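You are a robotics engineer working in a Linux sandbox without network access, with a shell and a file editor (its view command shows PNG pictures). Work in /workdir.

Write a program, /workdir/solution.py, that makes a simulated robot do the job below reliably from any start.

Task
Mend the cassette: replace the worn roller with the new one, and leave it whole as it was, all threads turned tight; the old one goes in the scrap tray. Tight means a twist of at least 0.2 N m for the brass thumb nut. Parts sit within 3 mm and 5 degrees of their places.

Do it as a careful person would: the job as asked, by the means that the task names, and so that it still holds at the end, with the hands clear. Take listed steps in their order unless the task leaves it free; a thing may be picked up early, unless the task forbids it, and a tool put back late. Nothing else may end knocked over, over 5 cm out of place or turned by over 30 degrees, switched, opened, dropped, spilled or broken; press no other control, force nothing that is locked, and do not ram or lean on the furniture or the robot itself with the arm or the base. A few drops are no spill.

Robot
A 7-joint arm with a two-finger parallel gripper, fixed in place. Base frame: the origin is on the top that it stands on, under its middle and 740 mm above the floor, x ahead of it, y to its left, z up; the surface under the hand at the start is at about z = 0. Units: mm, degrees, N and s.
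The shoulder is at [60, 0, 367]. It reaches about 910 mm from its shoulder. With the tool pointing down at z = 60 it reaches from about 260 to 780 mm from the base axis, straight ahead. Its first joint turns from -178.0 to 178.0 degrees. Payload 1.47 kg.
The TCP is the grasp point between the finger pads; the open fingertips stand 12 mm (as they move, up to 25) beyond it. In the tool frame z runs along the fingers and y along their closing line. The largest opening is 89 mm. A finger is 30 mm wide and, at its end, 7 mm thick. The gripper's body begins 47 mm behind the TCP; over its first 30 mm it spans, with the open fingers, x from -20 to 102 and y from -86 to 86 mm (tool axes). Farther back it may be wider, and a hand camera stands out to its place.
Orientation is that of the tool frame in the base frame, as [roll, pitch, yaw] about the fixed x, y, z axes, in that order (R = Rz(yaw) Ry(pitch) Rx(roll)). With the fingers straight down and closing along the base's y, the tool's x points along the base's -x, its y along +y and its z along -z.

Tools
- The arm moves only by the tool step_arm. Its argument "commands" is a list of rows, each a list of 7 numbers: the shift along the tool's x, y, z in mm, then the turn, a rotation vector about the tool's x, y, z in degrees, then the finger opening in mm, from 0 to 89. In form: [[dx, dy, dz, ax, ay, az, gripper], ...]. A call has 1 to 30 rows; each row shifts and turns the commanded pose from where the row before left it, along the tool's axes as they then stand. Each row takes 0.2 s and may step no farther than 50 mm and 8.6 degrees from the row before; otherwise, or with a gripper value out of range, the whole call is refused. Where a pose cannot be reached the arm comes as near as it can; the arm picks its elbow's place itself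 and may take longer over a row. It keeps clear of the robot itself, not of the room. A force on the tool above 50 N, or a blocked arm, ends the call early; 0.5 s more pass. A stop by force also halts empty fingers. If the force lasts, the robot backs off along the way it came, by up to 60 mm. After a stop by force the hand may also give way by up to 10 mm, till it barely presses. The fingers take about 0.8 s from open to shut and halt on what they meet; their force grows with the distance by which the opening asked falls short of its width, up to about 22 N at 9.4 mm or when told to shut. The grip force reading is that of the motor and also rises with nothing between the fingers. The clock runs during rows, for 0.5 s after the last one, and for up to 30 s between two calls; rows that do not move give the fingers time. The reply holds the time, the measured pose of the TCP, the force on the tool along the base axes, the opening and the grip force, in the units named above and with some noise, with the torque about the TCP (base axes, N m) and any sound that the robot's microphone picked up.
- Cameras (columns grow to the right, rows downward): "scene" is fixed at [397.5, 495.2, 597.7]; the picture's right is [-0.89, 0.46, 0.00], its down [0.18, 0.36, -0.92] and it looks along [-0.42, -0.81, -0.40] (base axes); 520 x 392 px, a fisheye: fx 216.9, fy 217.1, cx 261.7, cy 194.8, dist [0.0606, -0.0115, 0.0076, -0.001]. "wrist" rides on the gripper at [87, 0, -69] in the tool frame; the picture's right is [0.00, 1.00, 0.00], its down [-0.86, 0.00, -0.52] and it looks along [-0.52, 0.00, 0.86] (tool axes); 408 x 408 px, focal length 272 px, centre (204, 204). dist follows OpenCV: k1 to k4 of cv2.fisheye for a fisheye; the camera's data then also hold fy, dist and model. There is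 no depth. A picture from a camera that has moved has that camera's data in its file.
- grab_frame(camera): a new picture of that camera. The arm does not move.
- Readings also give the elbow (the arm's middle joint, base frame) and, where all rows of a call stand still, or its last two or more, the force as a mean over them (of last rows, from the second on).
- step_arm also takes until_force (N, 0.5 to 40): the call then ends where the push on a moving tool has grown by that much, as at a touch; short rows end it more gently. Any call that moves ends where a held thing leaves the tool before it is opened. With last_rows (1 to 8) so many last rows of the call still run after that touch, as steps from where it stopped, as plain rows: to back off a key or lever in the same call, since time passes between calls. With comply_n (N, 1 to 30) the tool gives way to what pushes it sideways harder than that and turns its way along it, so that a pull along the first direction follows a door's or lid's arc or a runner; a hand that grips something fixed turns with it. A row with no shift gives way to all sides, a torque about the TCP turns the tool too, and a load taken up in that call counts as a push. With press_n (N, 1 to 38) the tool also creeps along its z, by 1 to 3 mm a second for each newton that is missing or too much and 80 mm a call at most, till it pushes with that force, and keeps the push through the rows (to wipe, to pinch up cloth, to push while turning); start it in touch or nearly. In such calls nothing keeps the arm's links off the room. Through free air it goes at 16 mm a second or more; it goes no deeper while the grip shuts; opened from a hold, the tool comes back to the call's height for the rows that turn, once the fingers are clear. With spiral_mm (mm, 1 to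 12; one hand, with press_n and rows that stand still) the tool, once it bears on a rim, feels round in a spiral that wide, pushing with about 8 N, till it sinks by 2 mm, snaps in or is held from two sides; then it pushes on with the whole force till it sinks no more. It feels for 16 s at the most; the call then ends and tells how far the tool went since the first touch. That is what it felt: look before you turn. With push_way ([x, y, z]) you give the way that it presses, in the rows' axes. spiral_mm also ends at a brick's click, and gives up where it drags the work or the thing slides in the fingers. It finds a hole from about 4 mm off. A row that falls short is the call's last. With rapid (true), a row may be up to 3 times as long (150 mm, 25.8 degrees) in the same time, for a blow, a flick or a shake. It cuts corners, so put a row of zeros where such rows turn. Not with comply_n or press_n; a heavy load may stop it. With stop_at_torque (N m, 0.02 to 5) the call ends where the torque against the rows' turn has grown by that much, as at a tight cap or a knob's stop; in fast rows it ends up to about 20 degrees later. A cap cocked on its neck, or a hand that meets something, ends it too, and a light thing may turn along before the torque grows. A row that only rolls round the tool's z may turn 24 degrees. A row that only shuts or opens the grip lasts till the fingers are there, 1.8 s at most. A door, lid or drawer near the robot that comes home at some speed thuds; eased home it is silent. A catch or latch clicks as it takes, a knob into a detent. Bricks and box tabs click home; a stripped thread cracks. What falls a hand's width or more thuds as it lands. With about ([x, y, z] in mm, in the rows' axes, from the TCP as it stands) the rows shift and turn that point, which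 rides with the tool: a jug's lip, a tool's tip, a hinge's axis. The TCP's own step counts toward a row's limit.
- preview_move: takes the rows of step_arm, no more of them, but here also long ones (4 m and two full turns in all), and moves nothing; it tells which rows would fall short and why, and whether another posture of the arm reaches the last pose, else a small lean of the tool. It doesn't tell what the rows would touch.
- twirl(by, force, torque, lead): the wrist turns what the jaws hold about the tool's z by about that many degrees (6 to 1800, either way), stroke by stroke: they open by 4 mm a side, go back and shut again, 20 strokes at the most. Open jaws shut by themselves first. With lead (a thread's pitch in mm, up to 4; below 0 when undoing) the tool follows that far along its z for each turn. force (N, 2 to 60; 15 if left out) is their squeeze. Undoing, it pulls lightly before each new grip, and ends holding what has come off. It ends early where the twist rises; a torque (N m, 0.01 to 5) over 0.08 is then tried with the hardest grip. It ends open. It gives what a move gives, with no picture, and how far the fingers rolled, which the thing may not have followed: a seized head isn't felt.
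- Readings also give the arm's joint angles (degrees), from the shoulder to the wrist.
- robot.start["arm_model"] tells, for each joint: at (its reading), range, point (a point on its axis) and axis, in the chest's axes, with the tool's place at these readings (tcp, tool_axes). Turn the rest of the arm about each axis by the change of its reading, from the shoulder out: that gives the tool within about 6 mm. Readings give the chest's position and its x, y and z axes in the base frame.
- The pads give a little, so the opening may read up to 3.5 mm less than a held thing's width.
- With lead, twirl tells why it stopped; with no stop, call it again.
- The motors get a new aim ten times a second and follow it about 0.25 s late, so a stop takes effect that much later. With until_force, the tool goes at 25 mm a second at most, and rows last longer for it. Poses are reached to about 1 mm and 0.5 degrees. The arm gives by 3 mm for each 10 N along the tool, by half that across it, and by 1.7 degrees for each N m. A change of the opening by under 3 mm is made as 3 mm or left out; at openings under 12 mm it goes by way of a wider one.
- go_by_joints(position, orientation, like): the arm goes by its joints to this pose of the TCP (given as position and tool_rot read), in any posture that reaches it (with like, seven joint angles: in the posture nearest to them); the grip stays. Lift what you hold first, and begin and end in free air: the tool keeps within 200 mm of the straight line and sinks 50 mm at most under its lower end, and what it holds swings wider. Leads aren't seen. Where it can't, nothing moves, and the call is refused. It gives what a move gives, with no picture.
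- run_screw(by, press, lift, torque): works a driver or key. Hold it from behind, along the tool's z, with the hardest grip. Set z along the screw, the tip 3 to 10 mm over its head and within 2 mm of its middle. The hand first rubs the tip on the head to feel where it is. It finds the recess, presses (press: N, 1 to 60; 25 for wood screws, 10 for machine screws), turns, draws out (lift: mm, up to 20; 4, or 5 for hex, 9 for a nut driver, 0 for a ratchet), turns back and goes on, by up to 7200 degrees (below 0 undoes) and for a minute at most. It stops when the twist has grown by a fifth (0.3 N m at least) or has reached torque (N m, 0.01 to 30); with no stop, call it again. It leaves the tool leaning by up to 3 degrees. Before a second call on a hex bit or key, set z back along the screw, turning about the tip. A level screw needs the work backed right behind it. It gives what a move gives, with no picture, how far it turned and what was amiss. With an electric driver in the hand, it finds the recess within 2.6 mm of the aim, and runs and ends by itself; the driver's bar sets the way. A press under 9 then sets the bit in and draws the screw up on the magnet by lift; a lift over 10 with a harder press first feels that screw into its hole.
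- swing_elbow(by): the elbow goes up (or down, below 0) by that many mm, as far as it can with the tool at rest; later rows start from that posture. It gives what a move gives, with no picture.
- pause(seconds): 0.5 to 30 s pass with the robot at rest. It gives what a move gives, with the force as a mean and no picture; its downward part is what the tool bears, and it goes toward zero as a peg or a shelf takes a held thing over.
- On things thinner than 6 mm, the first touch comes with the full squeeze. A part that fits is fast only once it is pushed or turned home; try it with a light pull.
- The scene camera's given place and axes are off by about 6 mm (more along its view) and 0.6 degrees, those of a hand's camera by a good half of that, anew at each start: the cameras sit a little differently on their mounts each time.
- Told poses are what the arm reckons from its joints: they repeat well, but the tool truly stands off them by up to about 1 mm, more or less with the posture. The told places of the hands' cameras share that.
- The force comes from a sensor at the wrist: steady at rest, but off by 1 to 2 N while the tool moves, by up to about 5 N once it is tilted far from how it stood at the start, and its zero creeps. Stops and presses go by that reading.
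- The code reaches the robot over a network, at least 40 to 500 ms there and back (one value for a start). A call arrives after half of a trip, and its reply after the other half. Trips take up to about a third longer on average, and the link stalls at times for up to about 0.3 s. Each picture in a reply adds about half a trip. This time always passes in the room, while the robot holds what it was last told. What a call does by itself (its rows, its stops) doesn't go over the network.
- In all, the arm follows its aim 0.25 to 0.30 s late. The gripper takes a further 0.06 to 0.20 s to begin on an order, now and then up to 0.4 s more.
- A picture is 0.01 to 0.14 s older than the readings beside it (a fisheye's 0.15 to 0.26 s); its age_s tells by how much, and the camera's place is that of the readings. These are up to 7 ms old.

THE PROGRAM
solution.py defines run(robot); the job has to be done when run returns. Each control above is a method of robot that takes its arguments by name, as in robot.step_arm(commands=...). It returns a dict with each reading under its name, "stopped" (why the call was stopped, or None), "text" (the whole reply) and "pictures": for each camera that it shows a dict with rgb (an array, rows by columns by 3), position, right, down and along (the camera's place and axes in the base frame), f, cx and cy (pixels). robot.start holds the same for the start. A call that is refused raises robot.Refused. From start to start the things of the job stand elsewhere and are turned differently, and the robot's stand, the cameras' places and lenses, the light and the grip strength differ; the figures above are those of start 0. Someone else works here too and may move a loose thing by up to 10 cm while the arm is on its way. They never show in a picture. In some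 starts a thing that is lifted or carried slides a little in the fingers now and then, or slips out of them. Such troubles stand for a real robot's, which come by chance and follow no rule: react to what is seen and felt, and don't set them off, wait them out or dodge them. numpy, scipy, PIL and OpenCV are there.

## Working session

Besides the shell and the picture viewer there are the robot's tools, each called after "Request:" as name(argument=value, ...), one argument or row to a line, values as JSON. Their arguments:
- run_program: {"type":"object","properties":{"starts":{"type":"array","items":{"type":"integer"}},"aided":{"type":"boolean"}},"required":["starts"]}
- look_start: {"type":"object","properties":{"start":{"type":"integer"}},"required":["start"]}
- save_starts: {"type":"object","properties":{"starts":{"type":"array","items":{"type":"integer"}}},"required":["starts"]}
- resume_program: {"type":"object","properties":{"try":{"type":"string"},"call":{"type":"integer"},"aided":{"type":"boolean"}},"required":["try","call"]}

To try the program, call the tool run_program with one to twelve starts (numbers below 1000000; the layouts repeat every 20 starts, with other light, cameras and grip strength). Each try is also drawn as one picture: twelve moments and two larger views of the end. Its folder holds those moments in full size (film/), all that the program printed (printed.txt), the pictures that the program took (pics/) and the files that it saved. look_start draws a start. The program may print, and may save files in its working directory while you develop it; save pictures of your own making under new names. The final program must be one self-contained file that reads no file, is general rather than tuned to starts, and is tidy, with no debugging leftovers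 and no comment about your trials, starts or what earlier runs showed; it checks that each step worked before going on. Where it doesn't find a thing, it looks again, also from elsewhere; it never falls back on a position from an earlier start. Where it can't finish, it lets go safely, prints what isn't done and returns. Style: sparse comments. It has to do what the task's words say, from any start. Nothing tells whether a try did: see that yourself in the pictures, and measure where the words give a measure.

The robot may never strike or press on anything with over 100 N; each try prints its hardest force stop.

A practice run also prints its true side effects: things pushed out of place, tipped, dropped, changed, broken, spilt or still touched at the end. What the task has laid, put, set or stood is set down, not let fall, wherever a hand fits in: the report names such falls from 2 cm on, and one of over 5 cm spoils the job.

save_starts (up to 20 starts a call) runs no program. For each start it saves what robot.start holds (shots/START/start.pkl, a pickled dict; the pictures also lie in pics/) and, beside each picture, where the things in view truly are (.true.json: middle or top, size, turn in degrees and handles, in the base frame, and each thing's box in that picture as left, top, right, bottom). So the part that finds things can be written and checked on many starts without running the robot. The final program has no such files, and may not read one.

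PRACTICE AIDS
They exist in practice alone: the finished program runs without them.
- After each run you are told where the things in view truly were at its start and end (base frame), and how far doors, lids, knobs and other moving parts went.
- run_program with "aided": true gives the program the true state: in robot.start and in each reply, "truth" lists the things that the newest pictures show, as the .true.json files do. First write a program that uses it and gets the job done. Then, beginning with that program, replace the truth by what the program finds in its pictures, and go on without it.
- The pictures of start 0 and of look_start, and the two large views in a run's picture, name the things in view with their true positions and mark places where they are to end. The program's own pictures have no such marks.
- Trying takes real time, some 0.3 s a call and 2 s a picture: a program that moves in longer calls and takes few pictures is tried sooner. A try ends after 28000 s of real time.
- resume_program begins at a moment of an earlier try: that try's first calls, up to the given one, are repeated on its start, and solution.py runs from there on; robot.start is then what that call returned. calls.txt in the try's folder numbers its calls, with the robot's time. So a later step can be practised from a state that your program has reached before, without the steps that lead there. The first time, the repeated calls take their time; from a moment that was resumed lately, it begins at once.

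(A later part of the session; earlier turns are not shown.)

Request:
run_program(
  starts=[0,1,2,3,4,5,6,7,8,9],
  aided=true,
)

```text
start 0: the program ran to its end; ended at 23 s after 28 calls; force stops 0; side effects: none; picture: runs/011_start0/film.png
truly, at the start (base frame, mm): roller middle [608.0, 212.0, 44.0], turned -135.0 degrees; roller middle [552.0, 155.0, 44.0], turned -135.0 degrees; roller middle [497.0, -184.0, 27.0], turned -41.0 degrees; roller middle [410.0, 14.0, 44.0], turned -135.0 degrees; keeper bar middle [487.0, 136.0, 54.0], turned -135.0 degrees; keeper bar middle [532.0, 90.0, 54.0], turned -135.0 degrees; brass thumb nut middle [487.0, 136.0, 64.0], turned -135.0 degrees; brass thumb nut middle [532.0, 90.0, 64.0], turned -135.0 degrees; worn roller middle [467.0, 71.0, 44.0], turned -135.0 degrees; scrap tray top [707.0, 339.0, 4.0], turned -135.0 degrees
truly, at the end (base frame, mm): roller middle [608.0, 212.0, 44.0], turned -135.0 degrees; roller middle [552.0, 155.0, 44.0], turned -135.0 degrees; roller middle [497.0, -184.0, 27.0], turned -41.0 degrees; roller middle [410.0, 14.0, 44.0], turned -135.0 degrees; keeper bar middle [487.0, 136.0, 54.0], turned -135.0 degrees; keeper bar middle [532.0, 90.0, 54.0], turned -135.0 degrees; brass thumb nut middle [487.0, 136.0, 64.0], turned -135.0 degrees; brass thumb nut middle [532.0, 90.0, 64.0], turned -135.0 degrees; worn roller middle [467.0, 71.0, 44.0], turned -135.0 degrees; scrap tray top [707.0, 339.0, 4.0], turned -135.0 degrees; leaflet middle [755.0, -5.0, 133.0], turned -140.0 degrees; roller stand middle [276.0, -64.0, 20.0], turned -135.0 degrees; scrap tray middle [707.0, 339.0, 20.0], turned -135.0 degrees

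start 1: the program ran to its end; ended at 32 s after 28 calls; force stops 0; side effects: none; picture: runs/011_start1/film.png
truly, at the start (base frame, mm): roller middle [280.0, 580.0, 44.0], turned -90.0 degrees; roller middle [280.0, 500.0, 44.0], turned -90.0 degrees; roller middle [338.0, 153.0, 27.0], turned 135.0 degrees; roller middle [280.0, 300.0, 44.0], turned -90.0 degrees; keeper bar middle [248.0, 440.0, 54.0], turned -90.0 degrees; keeper bar middle [312.0, 440.0, 54.0], turned -90.0 degrees; brass thumb nut middle [248.0, 440.0, 64.0], turned -90.0 degrees; brass thumb nut middle [312.0, 440.0, 64.0], turned -90.0 degrees; worn roller middle [280.0, 380.0, 44.0], turned -90.0 degrees; scrap tray top [260.0, 740.0, 4.0], turned -90.0 degrees; roller stand middle [240.0, 150.0, 20.0], turned -90.0 degrees; leaflet middle [529.0, 458.0, 133.0], turned -81.0 degrees
truly, at the end (base frame, mm): roller middle [280.0, 580.0, 44.0], turned -90.0 degrees; roller middle [280.0, 500.0, 44.0], turned -90.0 degrees; roller middle [338.0, 153.0, 27.0], turned 135.0 degrees; roller middle [280.0, 300.0, 44.0], turned -90.0 degrees; keeper bar middle [248.0, 440.0, 54.0], turned -90.0 degrees; keeper bar middle [312.0, 440.0, 54.0], turned -90.0 degrees; brass thumb nut middle [248.0, 440.0, 64.0], turned -90.0 degrees; brass thumb nut middle [312.0, 440.0, 64.0], turned -90.0 degrees; worn roller middle [280.0, 380.0, 44.0], turned -90.0 degrees; scrap tray top [260.0, 740.0, 4.0], turned -90.0 degrees; leaflet middle [529.0, 458.0, 133.0], turned -81.0 degrees; roller stand middle [240.0, 150.0, 20.0], turned -90.0 degrees; scrap tray middle [260.0, 740.0, 20.0], turned -90.0 degrees

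start 2: the program ran to its end; ended at 26 s after 28 calls; force stops 0; side effects: none; picture: runs/011_start2/film.png
truly, at the start (base frame, mm): roller middle [537.0, 283.0, 44.0], turned -135.0 degrees; roller middle [481.0, 226.0, 44.0], turned -135.0 degrees; roller middle [417.0, -76.0, 27.0], turned 37.0 degrees; roller middle [339.0, 85.0, 44.0], turned -135.0 degrees; keeper bar middle [416.0, 206.0, 54.0], turned -135.0 degrees; keeper bar middle [461.0, 161.0, 54.0], turned -135.0 degrees; brass thumb nut middle [416.0, 206.0, 64.0], turned -135.0 degrees; brass thumb nut middle [461.0, 161.0, 64.0], turned -135.0 degrees; worn roller middle [396.0, 141.0, 44.0], turned -135.0 degrees; scrap tray top [636.0, 410.0, 4.0], turned -135.0 degrees; leaflet middle [652.0, 30.0, 133.0], turned -131.0 degrees; scrap tray middle [636.0, 410.0, 20.0], turned -135.0 degrees; roller stand middle [205.0, 7.0, 20.0], turned -135.0 degrees
truly, at the end (base frame, mm): roller middle [537.0, 283.0, 44.0], turned -135.0 degrees; roller middle [481.0, 226.0, 44.0], turned -135.0 degrees; roller middle [417.0, -76.0, 27.0], turned 37.0 degrees; roller middle [339.0, 85.0, 44.0], turned -135.0 degrees; keeper bar middle [416.0, 206.0, 54.0], turned -135.0 degrees; keeper bar middle [461.0, 161.0, 54.0], turned -135.0 degrees; brass thumb nut middle [416.0, 206.0, 64.0], turned -135.0 degrees; brass thumb nut middle [461.0, 161.0, 64.0], turned -135.0 degrees; worn roller middle [396.0, 141.0, 44.0], turned -135.0 degrees; scrap tray top [636.0, 410.0, 4.0], turned -135.0 degrees; leaflet middle [652.0, 30.0, 133.0], turned -131.0 degrees; roller stand middle [205.0, 7.0, 20.0], turned -135.0 degrees; scrap tray middle [636.0, 410.0, 20.0], turned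 -135.0 degrees

start 3: the program ran to its end; ended at 34 s after 28 calls; force stops 0; side effects: none; picture: runs/011_start3/film.png
truly, at the start (base frame, mm): roller middle [608.0, 212.0, 44.0], turned -135.0 degrees; roller middle [552.0, 155.0, 44.0], turned -135.0 degrees; roller middle [332.0, -127.0, 27.0], turned 174.0 degrees; roller middle [410.0, 14.0, 44.0], turned -135.0 degrees; keeper bar middle [487.0, 136.0, 54.0], turned -135.0 degrees; keeper bar middle [532.0, 90.0, 54.0], turned -135.0 degrees; brass thumb nut middle [487.0, 136.0, 64.0], turned -135.0 degrees; brass thumb nut middle [532.0, 90.0, 64.0], turned -135.0 degrees; worn roller middle [467.0, 71.0, 44.0], turned -135.0 degrees; scrap tray top [707.0, 339.0, 4.0], turned -135.0 degrees; leaflet middle [623.0, -110.0, 133.0], turned -133.0 degrees; roller stand middle [276.0, -64.0, 20.0], turned -135.0 degrees
truly, at the end (base frame, mm): roller middle [608.0, 212.0, 44.0], turned -135.0 degrees; roller middle [552.0, 155.0, 44.0], turned -135.0 degrees; roller middle [332.0, -127.0, 27.0], turned 174.0 degrees; roller middle [410.0, 14.0, 44.0], turned -135.0 degrees; keeper bar middle [487.0, 136.0, 54.0], turned -135.0 degrees; keeper bar middle [532.0, 90.0, 54.0], turned -135.0 degrees; brass thumb nut middle [487.0, 136.0, 64.0], turned -135.0 degrees; brass thumb nut middle [532.0, 90.0, 64.0], turned -135.0 degrees; worn roller middle [467.0, 71.0, 44.0], turned -135.0 degrees; scrap tray top [707.0, 339.0, 4.0], turned -135.0 degrees; leaflet middle [623.0, -110.0, 133.0], turned -133.0 degrees; roller stand middle [276.0, -64.0, 20.0], turned -135.0 degrees; scrap tray middle [707.0, 339.0, 20.0], turned -135.0 degrees

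start 4: the program ran to its end; ended at 25 s after 28 calls; force stops 0; side effects: none; picture: runs/011_start4/film.png
truly, at the start (base frame, mm): roller middle [330.0, 530.0, 44.0], turned -90.0 degrees; roller middle [330.0, 450.0, 44.0], turned -90.0 degrees; roller middle [431.0, 200.0, 27.0], turned 72.0 degrees; roller middle [330.0, 250.0, 44.0], turned -90.0 degrees; keeper bar middle [298.0, 390.0, 54.0], turned -90.0 degrees; keeper bar middle [362.0, 390.0, 54.0], turned -90.0 degrees; brass thumb nut middle [298.0, 390.0, 64.0], turned -90.0 degrees; brass thumb nut middle [362.0, 390.0, 64.0], turned -90.0 degrees; worn roller middle [330.0, 330.0, 44.0], turned -90.0 degrees; scrap tray top [310.0, 690.0, 4.0], turned -90.0 degrees
truly, at the end (base frame, mm): roller middle [330.0, 530.0, 44.0], turned -90.0 degrees; roller middle [330.0, 450.0, 44.0], turned -90.0 degrees; roller middle [431.0, 200.0, 27.0], turned 72.0 degrees; roller middle [330.0, 250.0, 44.0], turned -90.0 degrees; keeper bar middle [298.0, 390.0, 54.0], turned -90.0 degrees; keeper bar middle [362.0, 390.0, 54.0], turned -90.0 degrees; brass thumb nut middle [298.0, 390.0, 64.0], turned -90.0 degrees; brass thumb nut middle [362.0, 390.0, 64.0], turned -90.0 degrees; worn roller middle [330.0, 330.0, 44.0], turned -90.0 degrees; scrap tray top [310.0, 690.0, 4.0], turned -90.0 degrees; leaflet middle [605.0, 406.0, 133.0], turned -85.0 degrees; roller stand middle [290.0, 100.0, 20.0], turned -90.0 degrees; scrap tray middle [310.0, 690.0, 20.0], turned -90.0 degrees

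start 5: the program ran to its end; ended at 36 s after 28 calls; force stops 0; side effects: none; picture: runs/011_start5/film.png
truly, at the start (base frame, mm): roller middle [280.0, 480.0, 44.0], turned -90.0 degrees; roller middle [280.0, 400.0, 44.0], turned -90.0 degrees; roller middle [380.0, 356.0, 27.0], turned 173.0 degrees; roller middle [280.0, 200.0, 44.0], turned -90.0 degrees; keeper bar middle [248.0, 340.0, 54.0], turned -90.0 degrees; keeper bar middle [312.0, 340.0, 54.0], turned -90.0 degrees; brass thumb nut middle [248.0, 340.0, 64.0], turned -90.0 degrees; brass thumb nut middle [312.0, 340.0, 64.0], turned -90.0 degrees; worn roller middle [280.0, 280.0, 44.0], turned -90.0 degrees; scrap tray top [260.0, 640.0, 4.0], turned -90.0 degrees
truly, at the end (base frame, mm): roller middle [280.0, 480.0, 44.0], turned -90.0 degrees; roller middle [280.0, 400.0, 44.0], turned -90.0 degrees; roller middle [380.0, 356.0, 27.0], turned 173.0 degrees; roller middle [280.0, 200.0, 44.0], turned -90.0 degrees; keeper bar middle [248.0, 340.0, 54.0], turned -90.0 degrees; keeper bar middle [312.0, 340.0, 54.0], turned -90.0 degrees; brass thumb nut middle [248.0, 340.0, 64.0], turned -90.0 degrees; brass thumb nut middle [312.0, 340.0, 64.0], turned -90.0 degrees; worn roller middle [280.0, 280.0, 44.0], turned -90.0 degrees; scrap tray top [260.0, 640.0, 4.0], turned -90.0 degrees; leaflet middle [580.0, 364.0, 133.0], turned -88.0 degrees; roller stand middle [240.0, 50.0, 20.0], turned -90.0 degrees; scrap tray middle [260.0, 640.0, 20.0], turned -90.0 degrees

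start 6: the program ran to its end; ended at 25 s after 28 calls; force stops 0; side effects: none; picture: runs/011_start6/film.png
truly, at the start (base frame, mm): roller middle [220.0, 330.0, 44.0], turned 0.0 degrees; roller middle [300.0, 330.0, 44.0], turned 0.0 degrees; roller middle [546.0, 444.0, 27.0], turned -134.0 degrees; roller middle [500.0, 330.0, 44.0], turned 0.0 degrees; keeper bar middle [360.0, 298.0, 54.0], turned 0.0 degrees; keeper bar middle [360.0, 362.0, 54.0], turned 0.0 degrees; brass thumb nut middle [360.0, 298.0, 64.0], turned 0.0 degrees; brass thumb nut middle [360.0, 362.0, 64.0], turned 0.0 degrees; worn roller middle [420.0, 330.0, 44.0], turned 0.0 degrees; scrap tray top [60.0, 310.0, 4.0], turned 0.0 degrees; scrap tray middle [60.0, 310.0, 20.0], turned 0.0 degrees; leaflet middle [240.0, 555.0, 133.0], turned 17.0 degrees
truly, at the end (base frame, mm): roller middle [220.0, 330.0, 44.0], turned 0.0 degrees; roller middle [300.0, 330.0, 44.0], turned 0.0 degrees; roller middle [546.0, 444.0, 27.0], turned -134.0 degrees; roller middle [500.0, 330.0, 44.0], turned 0.0 degrees; keeper bar middle [360.0, 298.0, 54.0], turned 0.0 degrees; keeper bar middle [360.0, 362.0, 54.0], turned 0.0 degrees; brass thumb nut middle [360.0, 298.0, 64.0], turned 0.0 degrees; brass thumb nut middle [360.0, 362.0, 64.0], turned 0.0 degrees; worn roller middle [420.0, 330.0, 44.0], turned 0.0 degrees; scrap tray top [60.0, 310.0, 4.0], turned 0.0 degrees; leaflet middle [240.0, 555.0, 133.0], turned 17.0 degrees; roller stand middle [650.0, 290.0, 20.0], turned 0.0 degrees; scrap tray middle [60.0, 310.0, 20.0], turned 0.0 degrees

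start 7: the program ran to its end; ended at 24 s after 28 calls; force stops 0; side effects: none; picture: runs/011_start7/film.png
truly, at the start (base frame, mm): roller middle [280.0, 480.0, 44.0], turned -90.0 degrees; roller middle [280.0, 400.0, 44.0], turned -90.0 degrees; roller middle [127.0, 476.0, 27.0], turned 22.0 degrees; roller middle [280.0, 200.0, 44.0], turned -90.0 degrees; keeper bar middle [248.0, 340.0, 54.0], turned -90.0 degrees; keeper bar middle [312.0, 340.0, 54.0], turned -90.0 degrees; brass thumb nut middle [248.0, 340.0, 64.0], turned -90.0 degrees; brass thumb nut middle [312.0, 340.0, 64.0], turned -90.0 degrees; worn roller middle [280.0, 280.0, 44.0], turned -90.0 degrees; scrap tray top [260.0, 640.0, 4.0], turned -90.0 degrees; leaflet middle [563.0, 382.0, 133.0], turned -85.0 degrees
truly, at the end (base frame, mm): roller middle [280.0, 480.0, 44.0], turned -90.0 degrees; roller middle [280.0, 400.0, 44.0], turned -90.0 degrees; roller middle [127.0, 476.0, 27.0], turned 22.0 degrees; keeper bar middle [248.0, 340.0, 54.0], turned -90.0 degrees; keeper bar middle [312.0, 340.0, 54.0], turned -90.0 degrees; brass thumb nut middle [248.0, 340.0, 64.0], turned -90.0 degrees; brass thumb nut middle [312.0, 340.0, 64.0], turned -90.0 degrees; worn roller middle [280.0, 280.0, 44.0], turned -90.0 degrees; scrap tray top [260.0, 640.0, 4.0], turned -90.0 degrees; leaflet middle [563.0, 382.0, 133.0], turned -85.0 degrees; roller stand middle [240.0, 50.0, 20.0], turned -90.0 degrees; scrap tray middle [260.0, 640.0, 20.0], turned -90.0 degrees

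start 8: the program ran to its end; ended at 31 s after 28 calls; force stops 0; side effects: none; picture: runs/011_start8/film.png
truly, at the start (base frame, mm): roller middle [280.0, 480.0, 44.0], turned -90.0 degrees; roller middle [280.0, 400.0, 44.0], turned -90.0 degrees; roller middle [427.0, 33.0, 27.0], turned -2.0 degrees; roller middle [280.0, 200.0, 44.0], turned -90.0 degrees; keeper bar middle [248.0, 340.0, 54.0], turned -90.0 degrees; keeper bar middle [312.0, 340.0, 54.0], turned -90.0 degrees; brass thumb nut middle [248.0, 340.0, 64.0], turned -90.0 degrees; brass thumb nut middle [312.0, 340.0, 64.0], turned -90.0 degrees; worn roller middle [280.0, 280.0, 44.0], turned -90.0 degrees; scrap tray top [260.0, 640.0, 4.0], turned -90.0 degrees; leaflet middle [498.0, 420.0, 133.0], turned -84.0 degrees; roller stand middle [240.0, 50.0, 20.0], turned -90.0 degrees; scrap tray middle [260.0, 640.0, 20.0], turned -90.0 degrees
truly, at the end (base frame, mm): roller middle [280.0, 480.0, 44.0], turned -90.0 degrees; roller middle [280.0, 400.0, 44.0], turned -90.0 degrees; roller middle [280.0, 200.0, 44.0], turned -90.0 degrees; keeper bar middle [248.0, 340.0, 54.0], turned -90.0 degrees; keeper bar middle [312.0, 340.0, 54.0], turned -90.0 degrees; brass thumb nut middle [248.0, 340.0, 64.0], turned -90.0 degrees; brass thumb nut middle [312.0, 340.0, 64.0], turned -90.0 degrees; worn roller middle [280.0, 280.0, 44.0], turned -90.0 degrees; scrap tray top [260.0, 640.0, 4.0], turned -90.0 degrees; leaflet middle [498.0, 420.0, 133.0], turned -84.0 degrees; roller stand middle [240.0, 50.0, 20.0], turned -90.0 degrees; scrap tray middle [260.0, 640.0, 20.0], turned -90.0 degrees

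start 9: the program ran to its end; ended at 22 s after 28 calls; force stops 0; side effects: none; picture: runs/011_start9/film.png
truly, at the start (base frame, mm): roller middle [530.0, 170.0, 44.0], turned 180.0 degrees; roller middle [450.0, 170.0, 44.0], turned 180.0 degrees; roller middle [190.0, 458.0, 27.0], turned 111.0 degrees; roller middle [250.0, 170.0, 44.0], turned 180.0 degrees; keeper bar middle [390.0, 202.0, 54.0], turned -180.0 degrees; keeper bar middle [390.0, 138.0, 54.0], turned -180.0 degrees; brass thumb nut middle [390.0, 202.0, 64.0], turned -180.0 degrees; brass thumb nut middle [390.0, 138.0, 64.0], turned -180.0 degrees; worn roller middle [330.0, 170.0, 44.0], turned 180.0 degrees; scrap tray top [690.0, 190.0, 4.0], turned 180.0 degrees; leaflet middle [520.0, -81.0, 133.0], turned 170.0 degrees; scrap tray middle [690.0, 190.0, 20.0], turned 180.0 degrees
truly, at the end (base frame, mm): roller middle [530.0, 170.0, 44.0], turned 180.0 degrees; roller middle [450.0, 170.0, 44.0], turned 180.0 degrees; roller middle [190.0, 458.0, 27.0], turned 111.0 degrees; roller middle [250.0, 170.0, 44.0], turned 180.0 degrees; keeper bar middle [390.0, 202.0, 54.0], turned -180.0 degrees; keeper bar middle [390.0, 138.0, 54.0], turned -180.0 degrees; brass thumb nut middle [390.0, 202.0, 64.0], turned -180.0 degrees; brass thumb nut middle [390.0, 138.0, 64.0], turned -180.0 degrees; worn roller middle [330.0, 170.0, 44.0], turned 180.0 degrees; scrap tray top [690.0, 190.0, 4.0], turned 180.0 degrees; leaflet middle [520.0, -81.0, 133.0], turned 170.0 degrees; roller stand middle [100.0, 210.0, 20.0], turned 180.0 degrees; scrap tray middle [690.0, 190.0, 20.0], turned 180.0 degrees
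```

```bash
cd /workdir; ls; cat devlib.py; cat solution.py; nproc; free -g
```

```text
__pycache__
devlib.py
mont.py
pics
runs
shots
solution.py
start0
tmp
import numpy as np, os, sys, time
from scipy.spatial.transform import Rotation as Rot
np.set_printoptions(precision=2,suppress=True,linewidth=200)
def pose(r):
    return np.array(r['position'],float), Rot.from_euler('xyz', r['tool_rot'], degrees=True).as_matrix()
def down(h, tilt=0):
    R=Rot.from_euler('xyz',[180,0,h],degrees=True).as_matrix()
    return R@Rot.from_euler('y',tilt,degrees=True).as_matrix()
def rv2m(v): return Rot.from_rotvec(v,degrees=True).as_matrix()
class A:
    def __init__(s,robot,g=89):
        s.robot=robot; s.r=robot.start; s.g=g; s.p,s.R=pose(s.r)
    def show(s,tag=''):
        r=s.r
        ex={k:v for k,v in r.items() if k not in('text','time','position','tool_rot','wrist_force','moment','width','grip_force','stopped','pictures','truth','joint angles','elbow','chest position','chest axes',"joints allow a turn about the tool's z of",'mean force')}
        print(tag,'t',r['time'],r['position'],r['tool_rot'],'F',r.get('mean force',r['wrist_force']),'M',r['moment'],'w',r['width'],r['grip_force'],'j7',r['joint angles'][6],(r['stopped'] or '')[:150],{k:v for k,v in ex.items() if not k.startswith('stopped')} or '')
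    def rows(s,rows,tag='rows',**kw):
        s.r=s.robot.step_arm(commands=[[float(x) for x in r] for r in rows],**kw)
        p0=s.p
        for r in rows:
            s.p=s.p+s.R@np.array(r[:3],float); s.R=s.R@rv2m(r[3:6])
        d=s.p-p0
        if s.r['stopped'] and 'lies on the row' in s.r['stopped'] and d@d>.01:
            s.p=p0+d*((pose(s.r)[0]-p0)@d)/(d@d)
        elif s.r['stopped'] or 'press_n' in kw or 'comply_n' in kw: s.p,s.R=pose(s.r)
        if tag: s.show(tag)
    def sync(s): s.p,s.R=pose(s.r)
    def grip(s,g):
        s.g=g; s.rows([[0]*6+[g]],'grip')
    def roll(s,deg,step=24,**kw):
        n=int(np.ceil(abs(deg)/step)); s.rows([[0,0,0,0,0,deg/n,s.g]]*n,'roll %g'%deg,**kw)
    def go(s,p,R=None,step=40,**kw):
        p=np.array(p,float)
        p0,R0=s.p,s.R
        if R is None: R=R0
        rv=Rot.from_matrix(R0.T@R).as_rotvec(degrees=True)
        n=int(max(1,np.ceil(np.linalg.norm(p-p0)/step),np.ceil(np.linalg.norm(rv)/8)))
        rows=[];Rc=R0
        for i in range(n):
            rows.append([*(Rc.T@(p-p0)/n),*(rv/n),s.g]);Rc=Rc@rv2m(rv/n)
        for i in range(0,n,30):
            s.rows(rows[i:i+30],None,**kw)
            if s.r['stopped']: break
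        s.show('go %s'%p)
    def pause(s):
        s.r=s.robot.pause(seconds=.5); s.show('pause')
    def pic(s,names=('keeper','brass')):
        r=s.robot.grab_frame(camera='wrist')
        if 'truth' in r and names: print('   truth',[(t['name'][:6],t['centre'],t['yaw'],t['tilt']) for t in r['truth'] if 'centre' in t and t['name'].startswith(names)])
        return r['pictures']['wrist']
import sys; sys.path.insert(0,'/workdir')
from devlib import *
import pickle
def run(robot):
    a=A(robot,89); a.show=lambda tag='':None
    shots=[]
    def pic(tag):
        r=robot.grab_frame(camera='wrist'); shots.append((tag,r['pictures']['wrist'],{k:v for k,v in a.r.items() if k not in('pictures','text')},r['truth']))
    def turn_to(rel):
        d=rel-a.r['joint angles'][6]
        if abs(d)>1: a.roll(d)
    def move(p):
        a.go(p)
    a.go([a.p[0],a.p[1],420])
    for j in (-135,-45,45,135): turn_to(j); pic('start')
    T=[t for s in shots for t in s[3]]
    nuts={tuple(t['centre']) for t in T if t['name'].startswith('brass')}
    c=np.mean(list(nuts),0)
    turn_to(90); a.go([c[0],c[1],420])
    for j in (135,45,-45,-135): turn_to(j); pic('over')
    a.go([c[0],c[1],170])
    for j in (-135,-45,45,135): turn_to(j); pic('cal')
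    pickle.dump((robot.start,shots),open('shots.pkl','wb'))
2
               total        used        free      shared  buff/cache   available
Mem:               3           0           3           0           0           3
Swap:              0           0           0
```

```bash
cd /workdir; ls runs; ls runs/011_start0 runs/011_start0/pics; cat mont.py; cat shots/0/*wrist.true.json 2>/dev/null | head -80; ls shots/0 shots/0/*
```

```text
002_start12
003_start12
004_start12
005_start12
006_start12
007_start12
008_start12
009_start12
010_start0
010_start1
010_start13
010_start14
010_start6
010_start8
011_start0
011_start1
011_start2
011_start3
011_start4
011_start5
011_start6
011_start7
011_start8
011_start9
runs/011_start0:
calls.txt
film
film.png
pics
printed.txt
shots.pkl
solution.py

runs/011_start0/pics:
000_scene.json
000_scene.png
000_wrist.json
000_wrist.png
003_wrist.json
003_wrist.png
005_wrist.json
005_wrist.png
007_wrist.json
007_wrist.png
010_wrist.json
010_wrist.png
014_wrist.json
014_wrist.png
017_wrist.json
017_wrist.png
019_wrist.json
019_wrist.png
021_wrist.json
021_wrist.png
025_wrist.json
025_wrist.png
027_wrist.json
027_wrist.png
029_wrist.json
029_wrist.png
032_wrist.json
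032_wrist.png
import sys,cv2,numpy as np,glob,os
def mont(files,out,cols=3,scale=1.5):
    ims=[]
    for f in files:
        im=cv2.imread(f); im=cv2.resize(im,(int(408*scale),int(408*scale)),interpolation=cv2.INTER_CUBIC)
        cv2.putText(im,os.path.basename(f)[:-4],(5,20),0,.6,(0,255,255),2); ims.append(im)
    while len(ims)%cols: ims.append(ims[0]*0)
    cv2.imwrite(out,np.vstack([np.hstack(ims[i:i+cols]) for i in range(0,len(ims),cols)]))
if __name__=='__main__':
    d=sys.argv[1]; a,b=int(sys.argv[2]),int(sys.argv[3])
    cols=int(sys.argv[4]) if len(sys.argv)>4 else 3; sc=float(sys.argv[5]) if len(sys.argv)>5 else 1.5
    fs=sorted(glob.glob(d+'/pics/*wrist.png')); print(len(fs))
    mont(fs[a:b],'tmp/m.png',cols,sc)
shots/0/start.pkl

shots/0:
pics
start.pkl

shots/0/pics:
000_scene.json
000_scene.png
000_scene.true.json
000_wrist.json
000_wrist.png
000_wrist.true.json
```

```bash
cd /workdir; python3 mont.py runs/011_start0 1 13 4 1; cp tmp/m.png tmp/m0.png; python3 mont.py runs/011_start6 1 13 4 1; cp tmp/m.png tmp/m6.png; python3 - <<'E'
import pickle
st,sh=pickle.load(open('runs/011_start0/shots.pkl','rb'))
print(st.keys())
print({k:v for k,v in sh[8][1].items() if k!='rgb'})
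print(sh[8][2])
for t in sh[4][3]: print(t)
print(st['arm_model'])
E
```

```text
13
13
dict_keys(['stopped', 'text', 'time', 'position', 'tool_rot', 'wrist_force', 'moment', 'width', 'grip_force', 'joint angles', 'elbow', 'chest position', 'chest axes', 'truth', 'pictures', 'arm_model'])
{'position': array([432.9, 153.7, 239.7]), 'right': array([0.4668, 0.8844, 0.001 ]), 'down': array([ 0.756 , -0.3997,  0.5183]), 'along': array([ 0.4588, -0.2412, -0.8552]), 'f': 272.3, 'cx': 204.0, 'cy': 204.0, 'age_s': 0.101}
{'stopped': None, 'time': 18.6, 'position': [509.4, 113.4, 170.0], 'tool_rot': [180.0, 0.1, 152.3], 'wrist_force': [-0.2, 0.0, -0.2], 'moment': [-0.01, -0.04, 0.0], 'width': 88.8, 'grip_force': 0.1, 'joint angles': [2.6, 13.2, 11.6, 129.4, -4.5, 37.7, -134.8], 'elbow': [177.0, 16.1, 640.0], "joints allow a turn about the tool's z of": [320.0, -40.0], 'chest position': [-0.1, 0.0, 367.2], 'chest axes': [[1.0, 0.0, 0.0], [0.0, 1.0, 0.0], [0.0, 0.0, 1.0]], 'truth': [{'name': 'roller', 'centre': [608.0, 212.0, 44.0], 'size': [54.0, 68.0, 54.0], 'yaw': -135.0, 'tilt': 0, 'foot_top_z': [17.0, 71.0]}, {'name': 'roller', 'centre': [552.0, 155.0, 44.0], 'size': [54.0, 68.0, 54.0], 'yaw': -135.0, 'tilt': 0, 'foot_top_z': [17.0, 71.0]}, {'name': 'roller', 'centre': [497.0, -184.0, 27.0], 'size': [54.0, 68.0, 54.0], 'yaw': -41.0, 'tilt': 79, 'foot_top_z': [-5.0, 58.0]}, {'name': 'roller', 'centre': [410.0, 14.0, 44.0], 'size': [54.0, 68.0, 54.0], 'yaw': -135.0, 'tilt': 0, 'foot_top_z': [17.0, 71.0]}, {'name': 'keeper bar', 'centre': [487.0, 136.0, 54.0], 'size': [330.0, 18.0, 8.0], 'yaw': -135.0, 'tilt': 0, 'foot_top_z': [50.0, 58.0]}, {'name': 'keeper bar', 'centre': [532.0, 90.0, 54.0], 'size': [330.0, 18.0, 8.0], 'yaw': -135.0, 'tilt': 0, 'foot_top_z': [50.0, 58.0]}, {'name':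 'brass thumb nut', 'centre': [487.0, 136.0, 64.0], 'size': [28.0, 28.0, 12.0], 'yaw': -135.0, 'tilt': 0, 'foot_top_z': [58.0, 70.0]}, {'name': 'brass thumb nut', 'centre': [532.0, 90.0, 64.0], 'size': [28.0, 28.0, 12.0], 'yaw': -135.0, 'tilt': 0, 'foot_top_z': [58.0, 70.0]}, {'name': 'worn roller', 'centre': [467.0, 71.0, 44.0], 'size': [54.0, 68.0, 54.0], 'yaw': -135.0, 'tilt': 0, 'foot_top_z': [17.0, 71.0]}, {'name': 'scrap tray', 'top': [707.0, 339.0, 4.0], 'size': [122.0, 122.0], 'yaw': -135.0}, {'name': 'leaflet', 'centre': [755.0, -5.0, 133.0], 'size': [420.0, 193.0, 265.0], 'yaw': -140.0, 'tilt': 0, 'foot_top_z': [0.0, 265.0]}, {'name': 'roller stand', 'centre': [276.0, -64.0, 20.0], 'size': [60.0, 84.0, 40.0], 'yaw': -135.0, 'tilt': 0, 'foot_top_z': [0.0, 40.0]}, {'name': 'scrap tray', 'centre': [707.0, 339.0, 20.0], 'size': [130.0, 130.0, 40.0], 'yaw': -135.0, 'tilt': 0, 'foot_top_z': [0.0, 40.0]}]}
{'name': 'roller', 'centre': [608.0, 212.0, 44.0], 'size': [54.0, 68.0, 54.0], 'yaw': -135.0, 'tilt': 0, 'foot_top_z': [17.0, 71.0]}
{'name': 'roller', 'centre': [552.0, 155.0, 44.0], 'size': [54.0, 68.0, 54.0], 'yaw': -135.0, 'tilt': 0, 'foot_top_z': [17.0, 71.0]}
{'name': 'roller', 'centre': [497.0, -184.0, 27.0], 'size': [54.0, 68.0, 54.0], 'yaw': -41.0, 'tilt': 79, 'foot_top_z': [-5.0, 58.0]}
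{'name': 'roller', 'centre': [410.0, 14.0, 44.0], 'size': [54.0, 68.0, 54.0], 'yaw': -135.0, 'tilt': 0, 'foot_top_z': [17.0, 71.0]}
{'name': 'keeper bar', 'centre': [487.0, 136.0, 54.0], 'size': [330.0, 18.0, 8.0], 'yaw': -135.0, 'tilt': 0, 'foot_top_z': [50.0, 58.0]}
{'name': 'keeper bar', 'centre': [532.0, 90.0, 54.0], 'size': [330.0, 18.0, 8.0], 'yaw': -135.0, 'tilt': 0, 'foot_top_z': [50.0, 58.0]}
{'name': 'brass thumb nut', 'centre': [487.0, 136.0, 64.0], 'size': [28.0, 28.0, 12.0], 'yaw': -135.0, 'tilt': 0, 'foot_top_z': [58.0, 70.0]}
{'name': 'brass thumb nut', 'centre': [532.0, 90.0, 64.0], 'size': [28.0, 28.0, 12.0], 'yaw': -135.0, 'tilt': 0, 'foot_top_z': [58.0, 70.0]}
{'name': 'worn roller', 'centre': [467.0, 71.0, 44.0], 'size': [54.0, 68.0, 54.0], 'yaw': -135.0, 'tilt': 0, 'foot_top_z': [17.0, 71.0]}
{'name': 'scrap tray', 'top': [707.0, 339.0, 4.0], 'size': [122.0, 122.0], 'yaw': -135.0}
{'name': 'leaflet', 'centre': [755.0, -5.0, 133.0], 'size': [420.0, 193.0, 265.0], 'yaw': -140.0, 'tilt': 0, 'foot_top_z': [0.0, 265.0]}
{'at': [53.58, -23.29, 6.85, 131.87, 2.87, 71.28, -121.04], 'range': [[-175.0, 175.0], [-116.0, 118.0], [-175.0, 175.0], [-3.0, 181.0], [-175.0, 175.0], [-95.0, 178.0], [-175.0, 175.0]], 'point': [[60.0, 0.0, 0.0], [60.0, 0.0, 0.0], [-8.8, -93.2, 269.2], [14.6, -51.0, 289.8], [191.4, 250.2, 253.2], [191.4, 250.2, 253.2], [230.6, 315.4, 156.3]], 'axis': [[0.0, 0.0, 1.0], [-0.8046, 0.5938, 0.0], [-0.2348, -0.3181, 0.9185], [-0.8639, 0.5014, -0.0471], [0.4885, 0.8115, -0.3207], [-0.8567, 0.5158, 0.0003], [-0.0001, 0.0003, -1.0]], 'slides': [False, False, False, False, False, False, False], 'tcp': [230.6, 315.4, 6.5], 'tool_axes': [[-1.0, 0.0001, 0.0001], [0.0001, 1.0, 0.0003], [-0.0001, 0.0003, -1.0]]}
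```

View /workdir/tmp/m0.png

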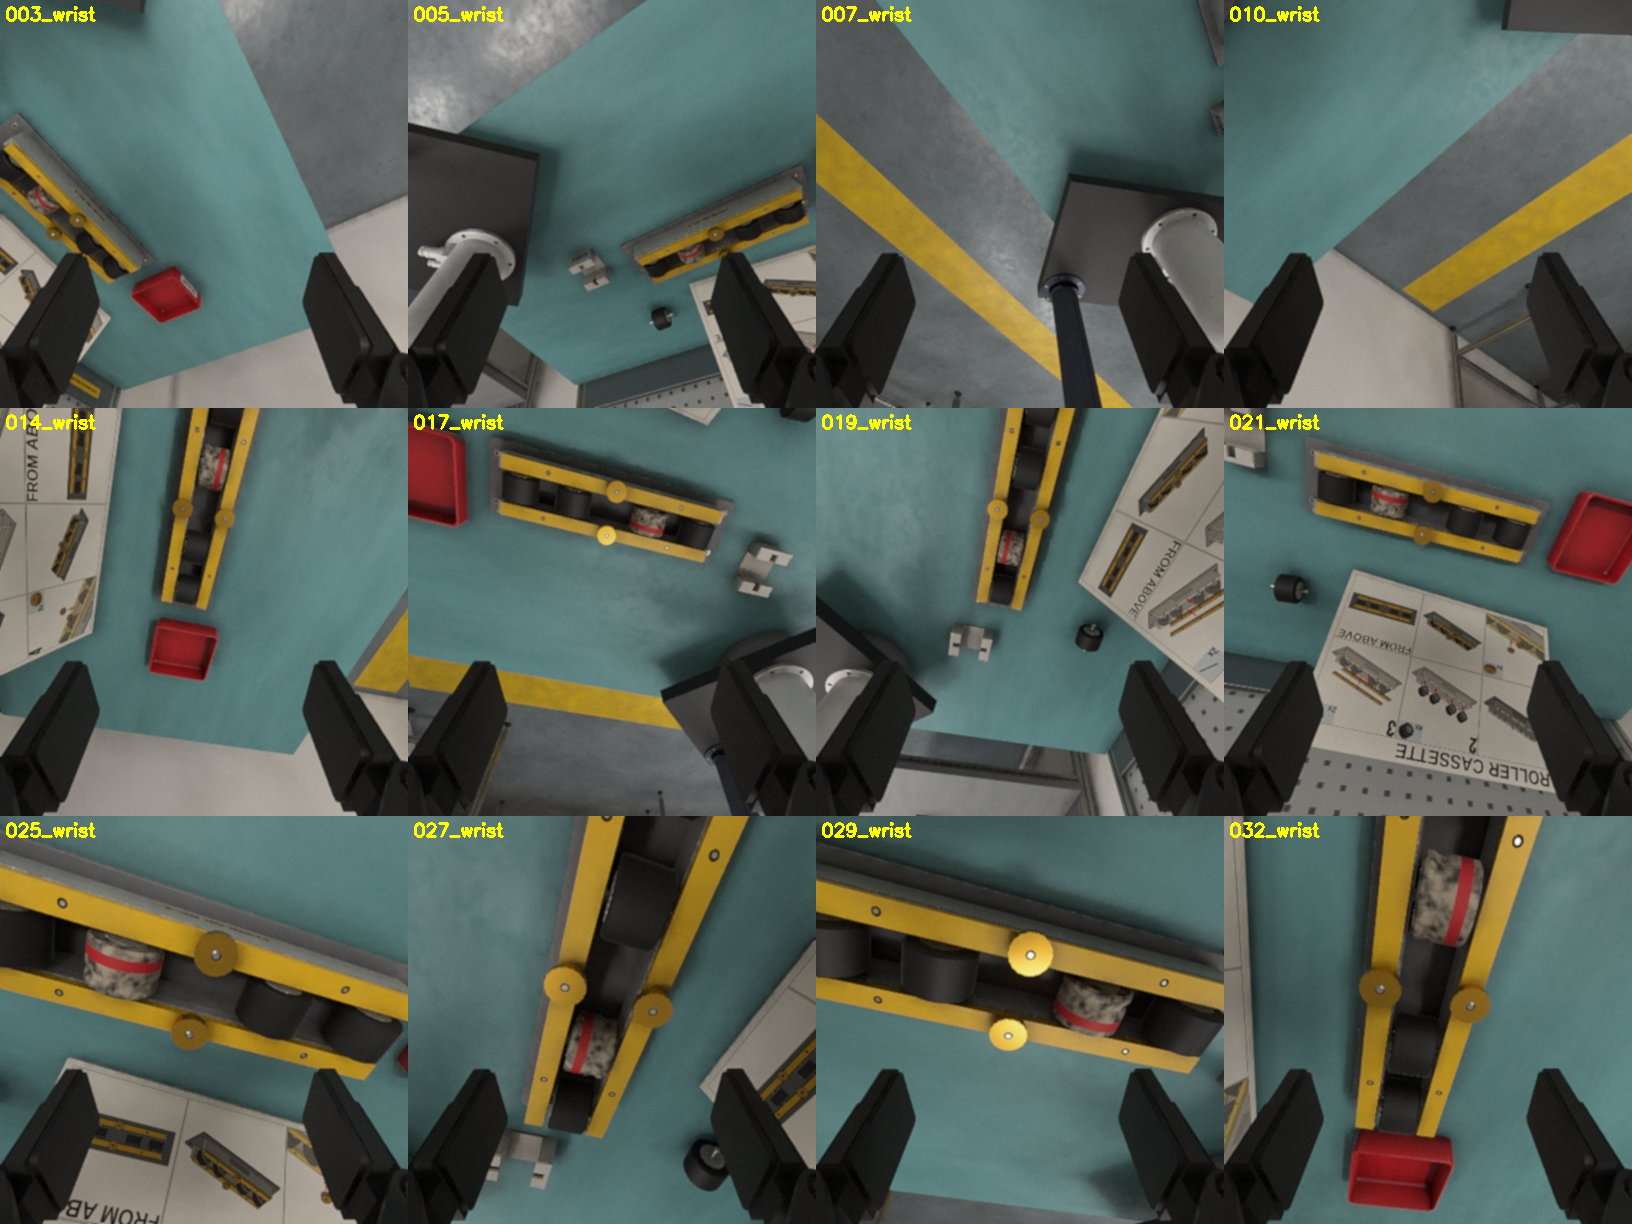

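View /workdir/tmp/m6.png

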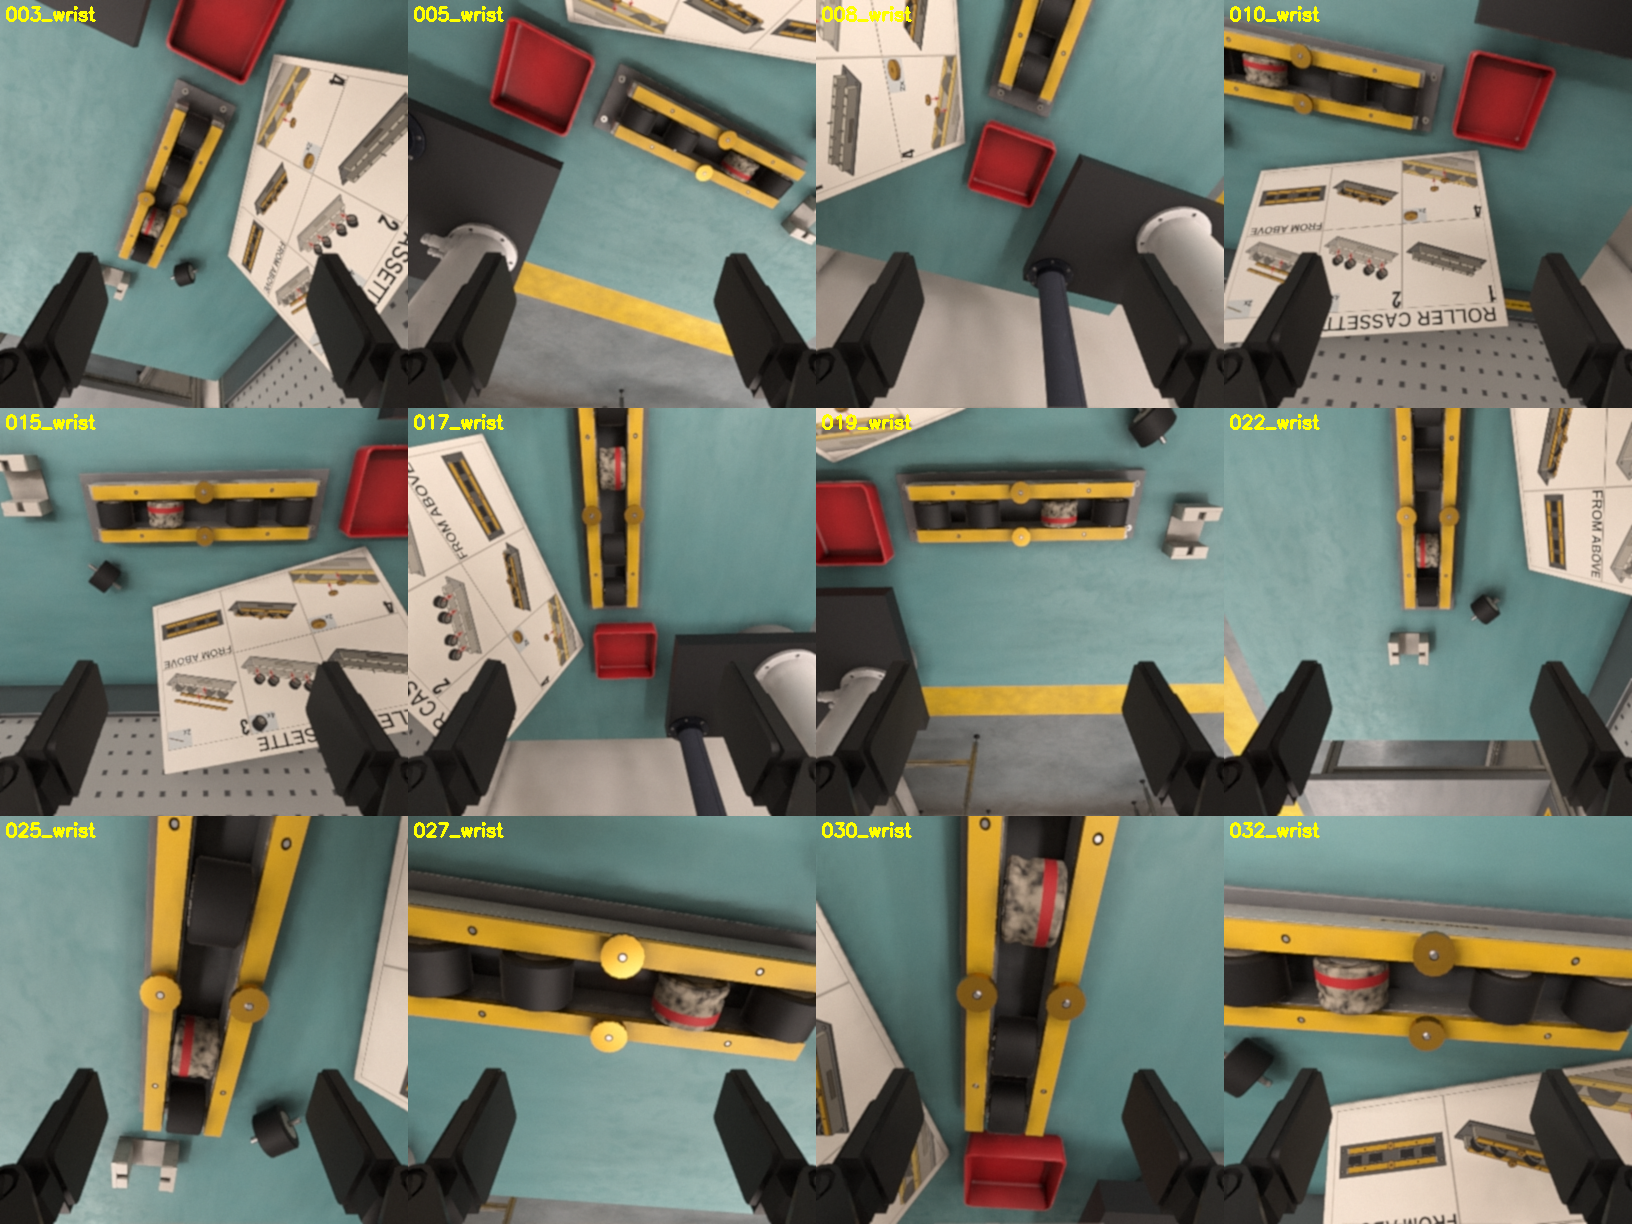

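```bash
cd /workdir; python3 mont.py runs/006_start12 0 40 5 0.8; cp tmp/m.png tmp/m0.png; python3 mont.py runs/007_start12 0 40 5 0.8; cp tmp/m.png tmp/m1.png; python3 mont.py runs/008_start12 0 40 5 0.8; cp tmp/m.png tmp/m2.png; python3 mont.py runs/004_start12 0 40 5 0.8; cp tmp/m.png tmp/m3.png
```

```text
24
19
20
6
```

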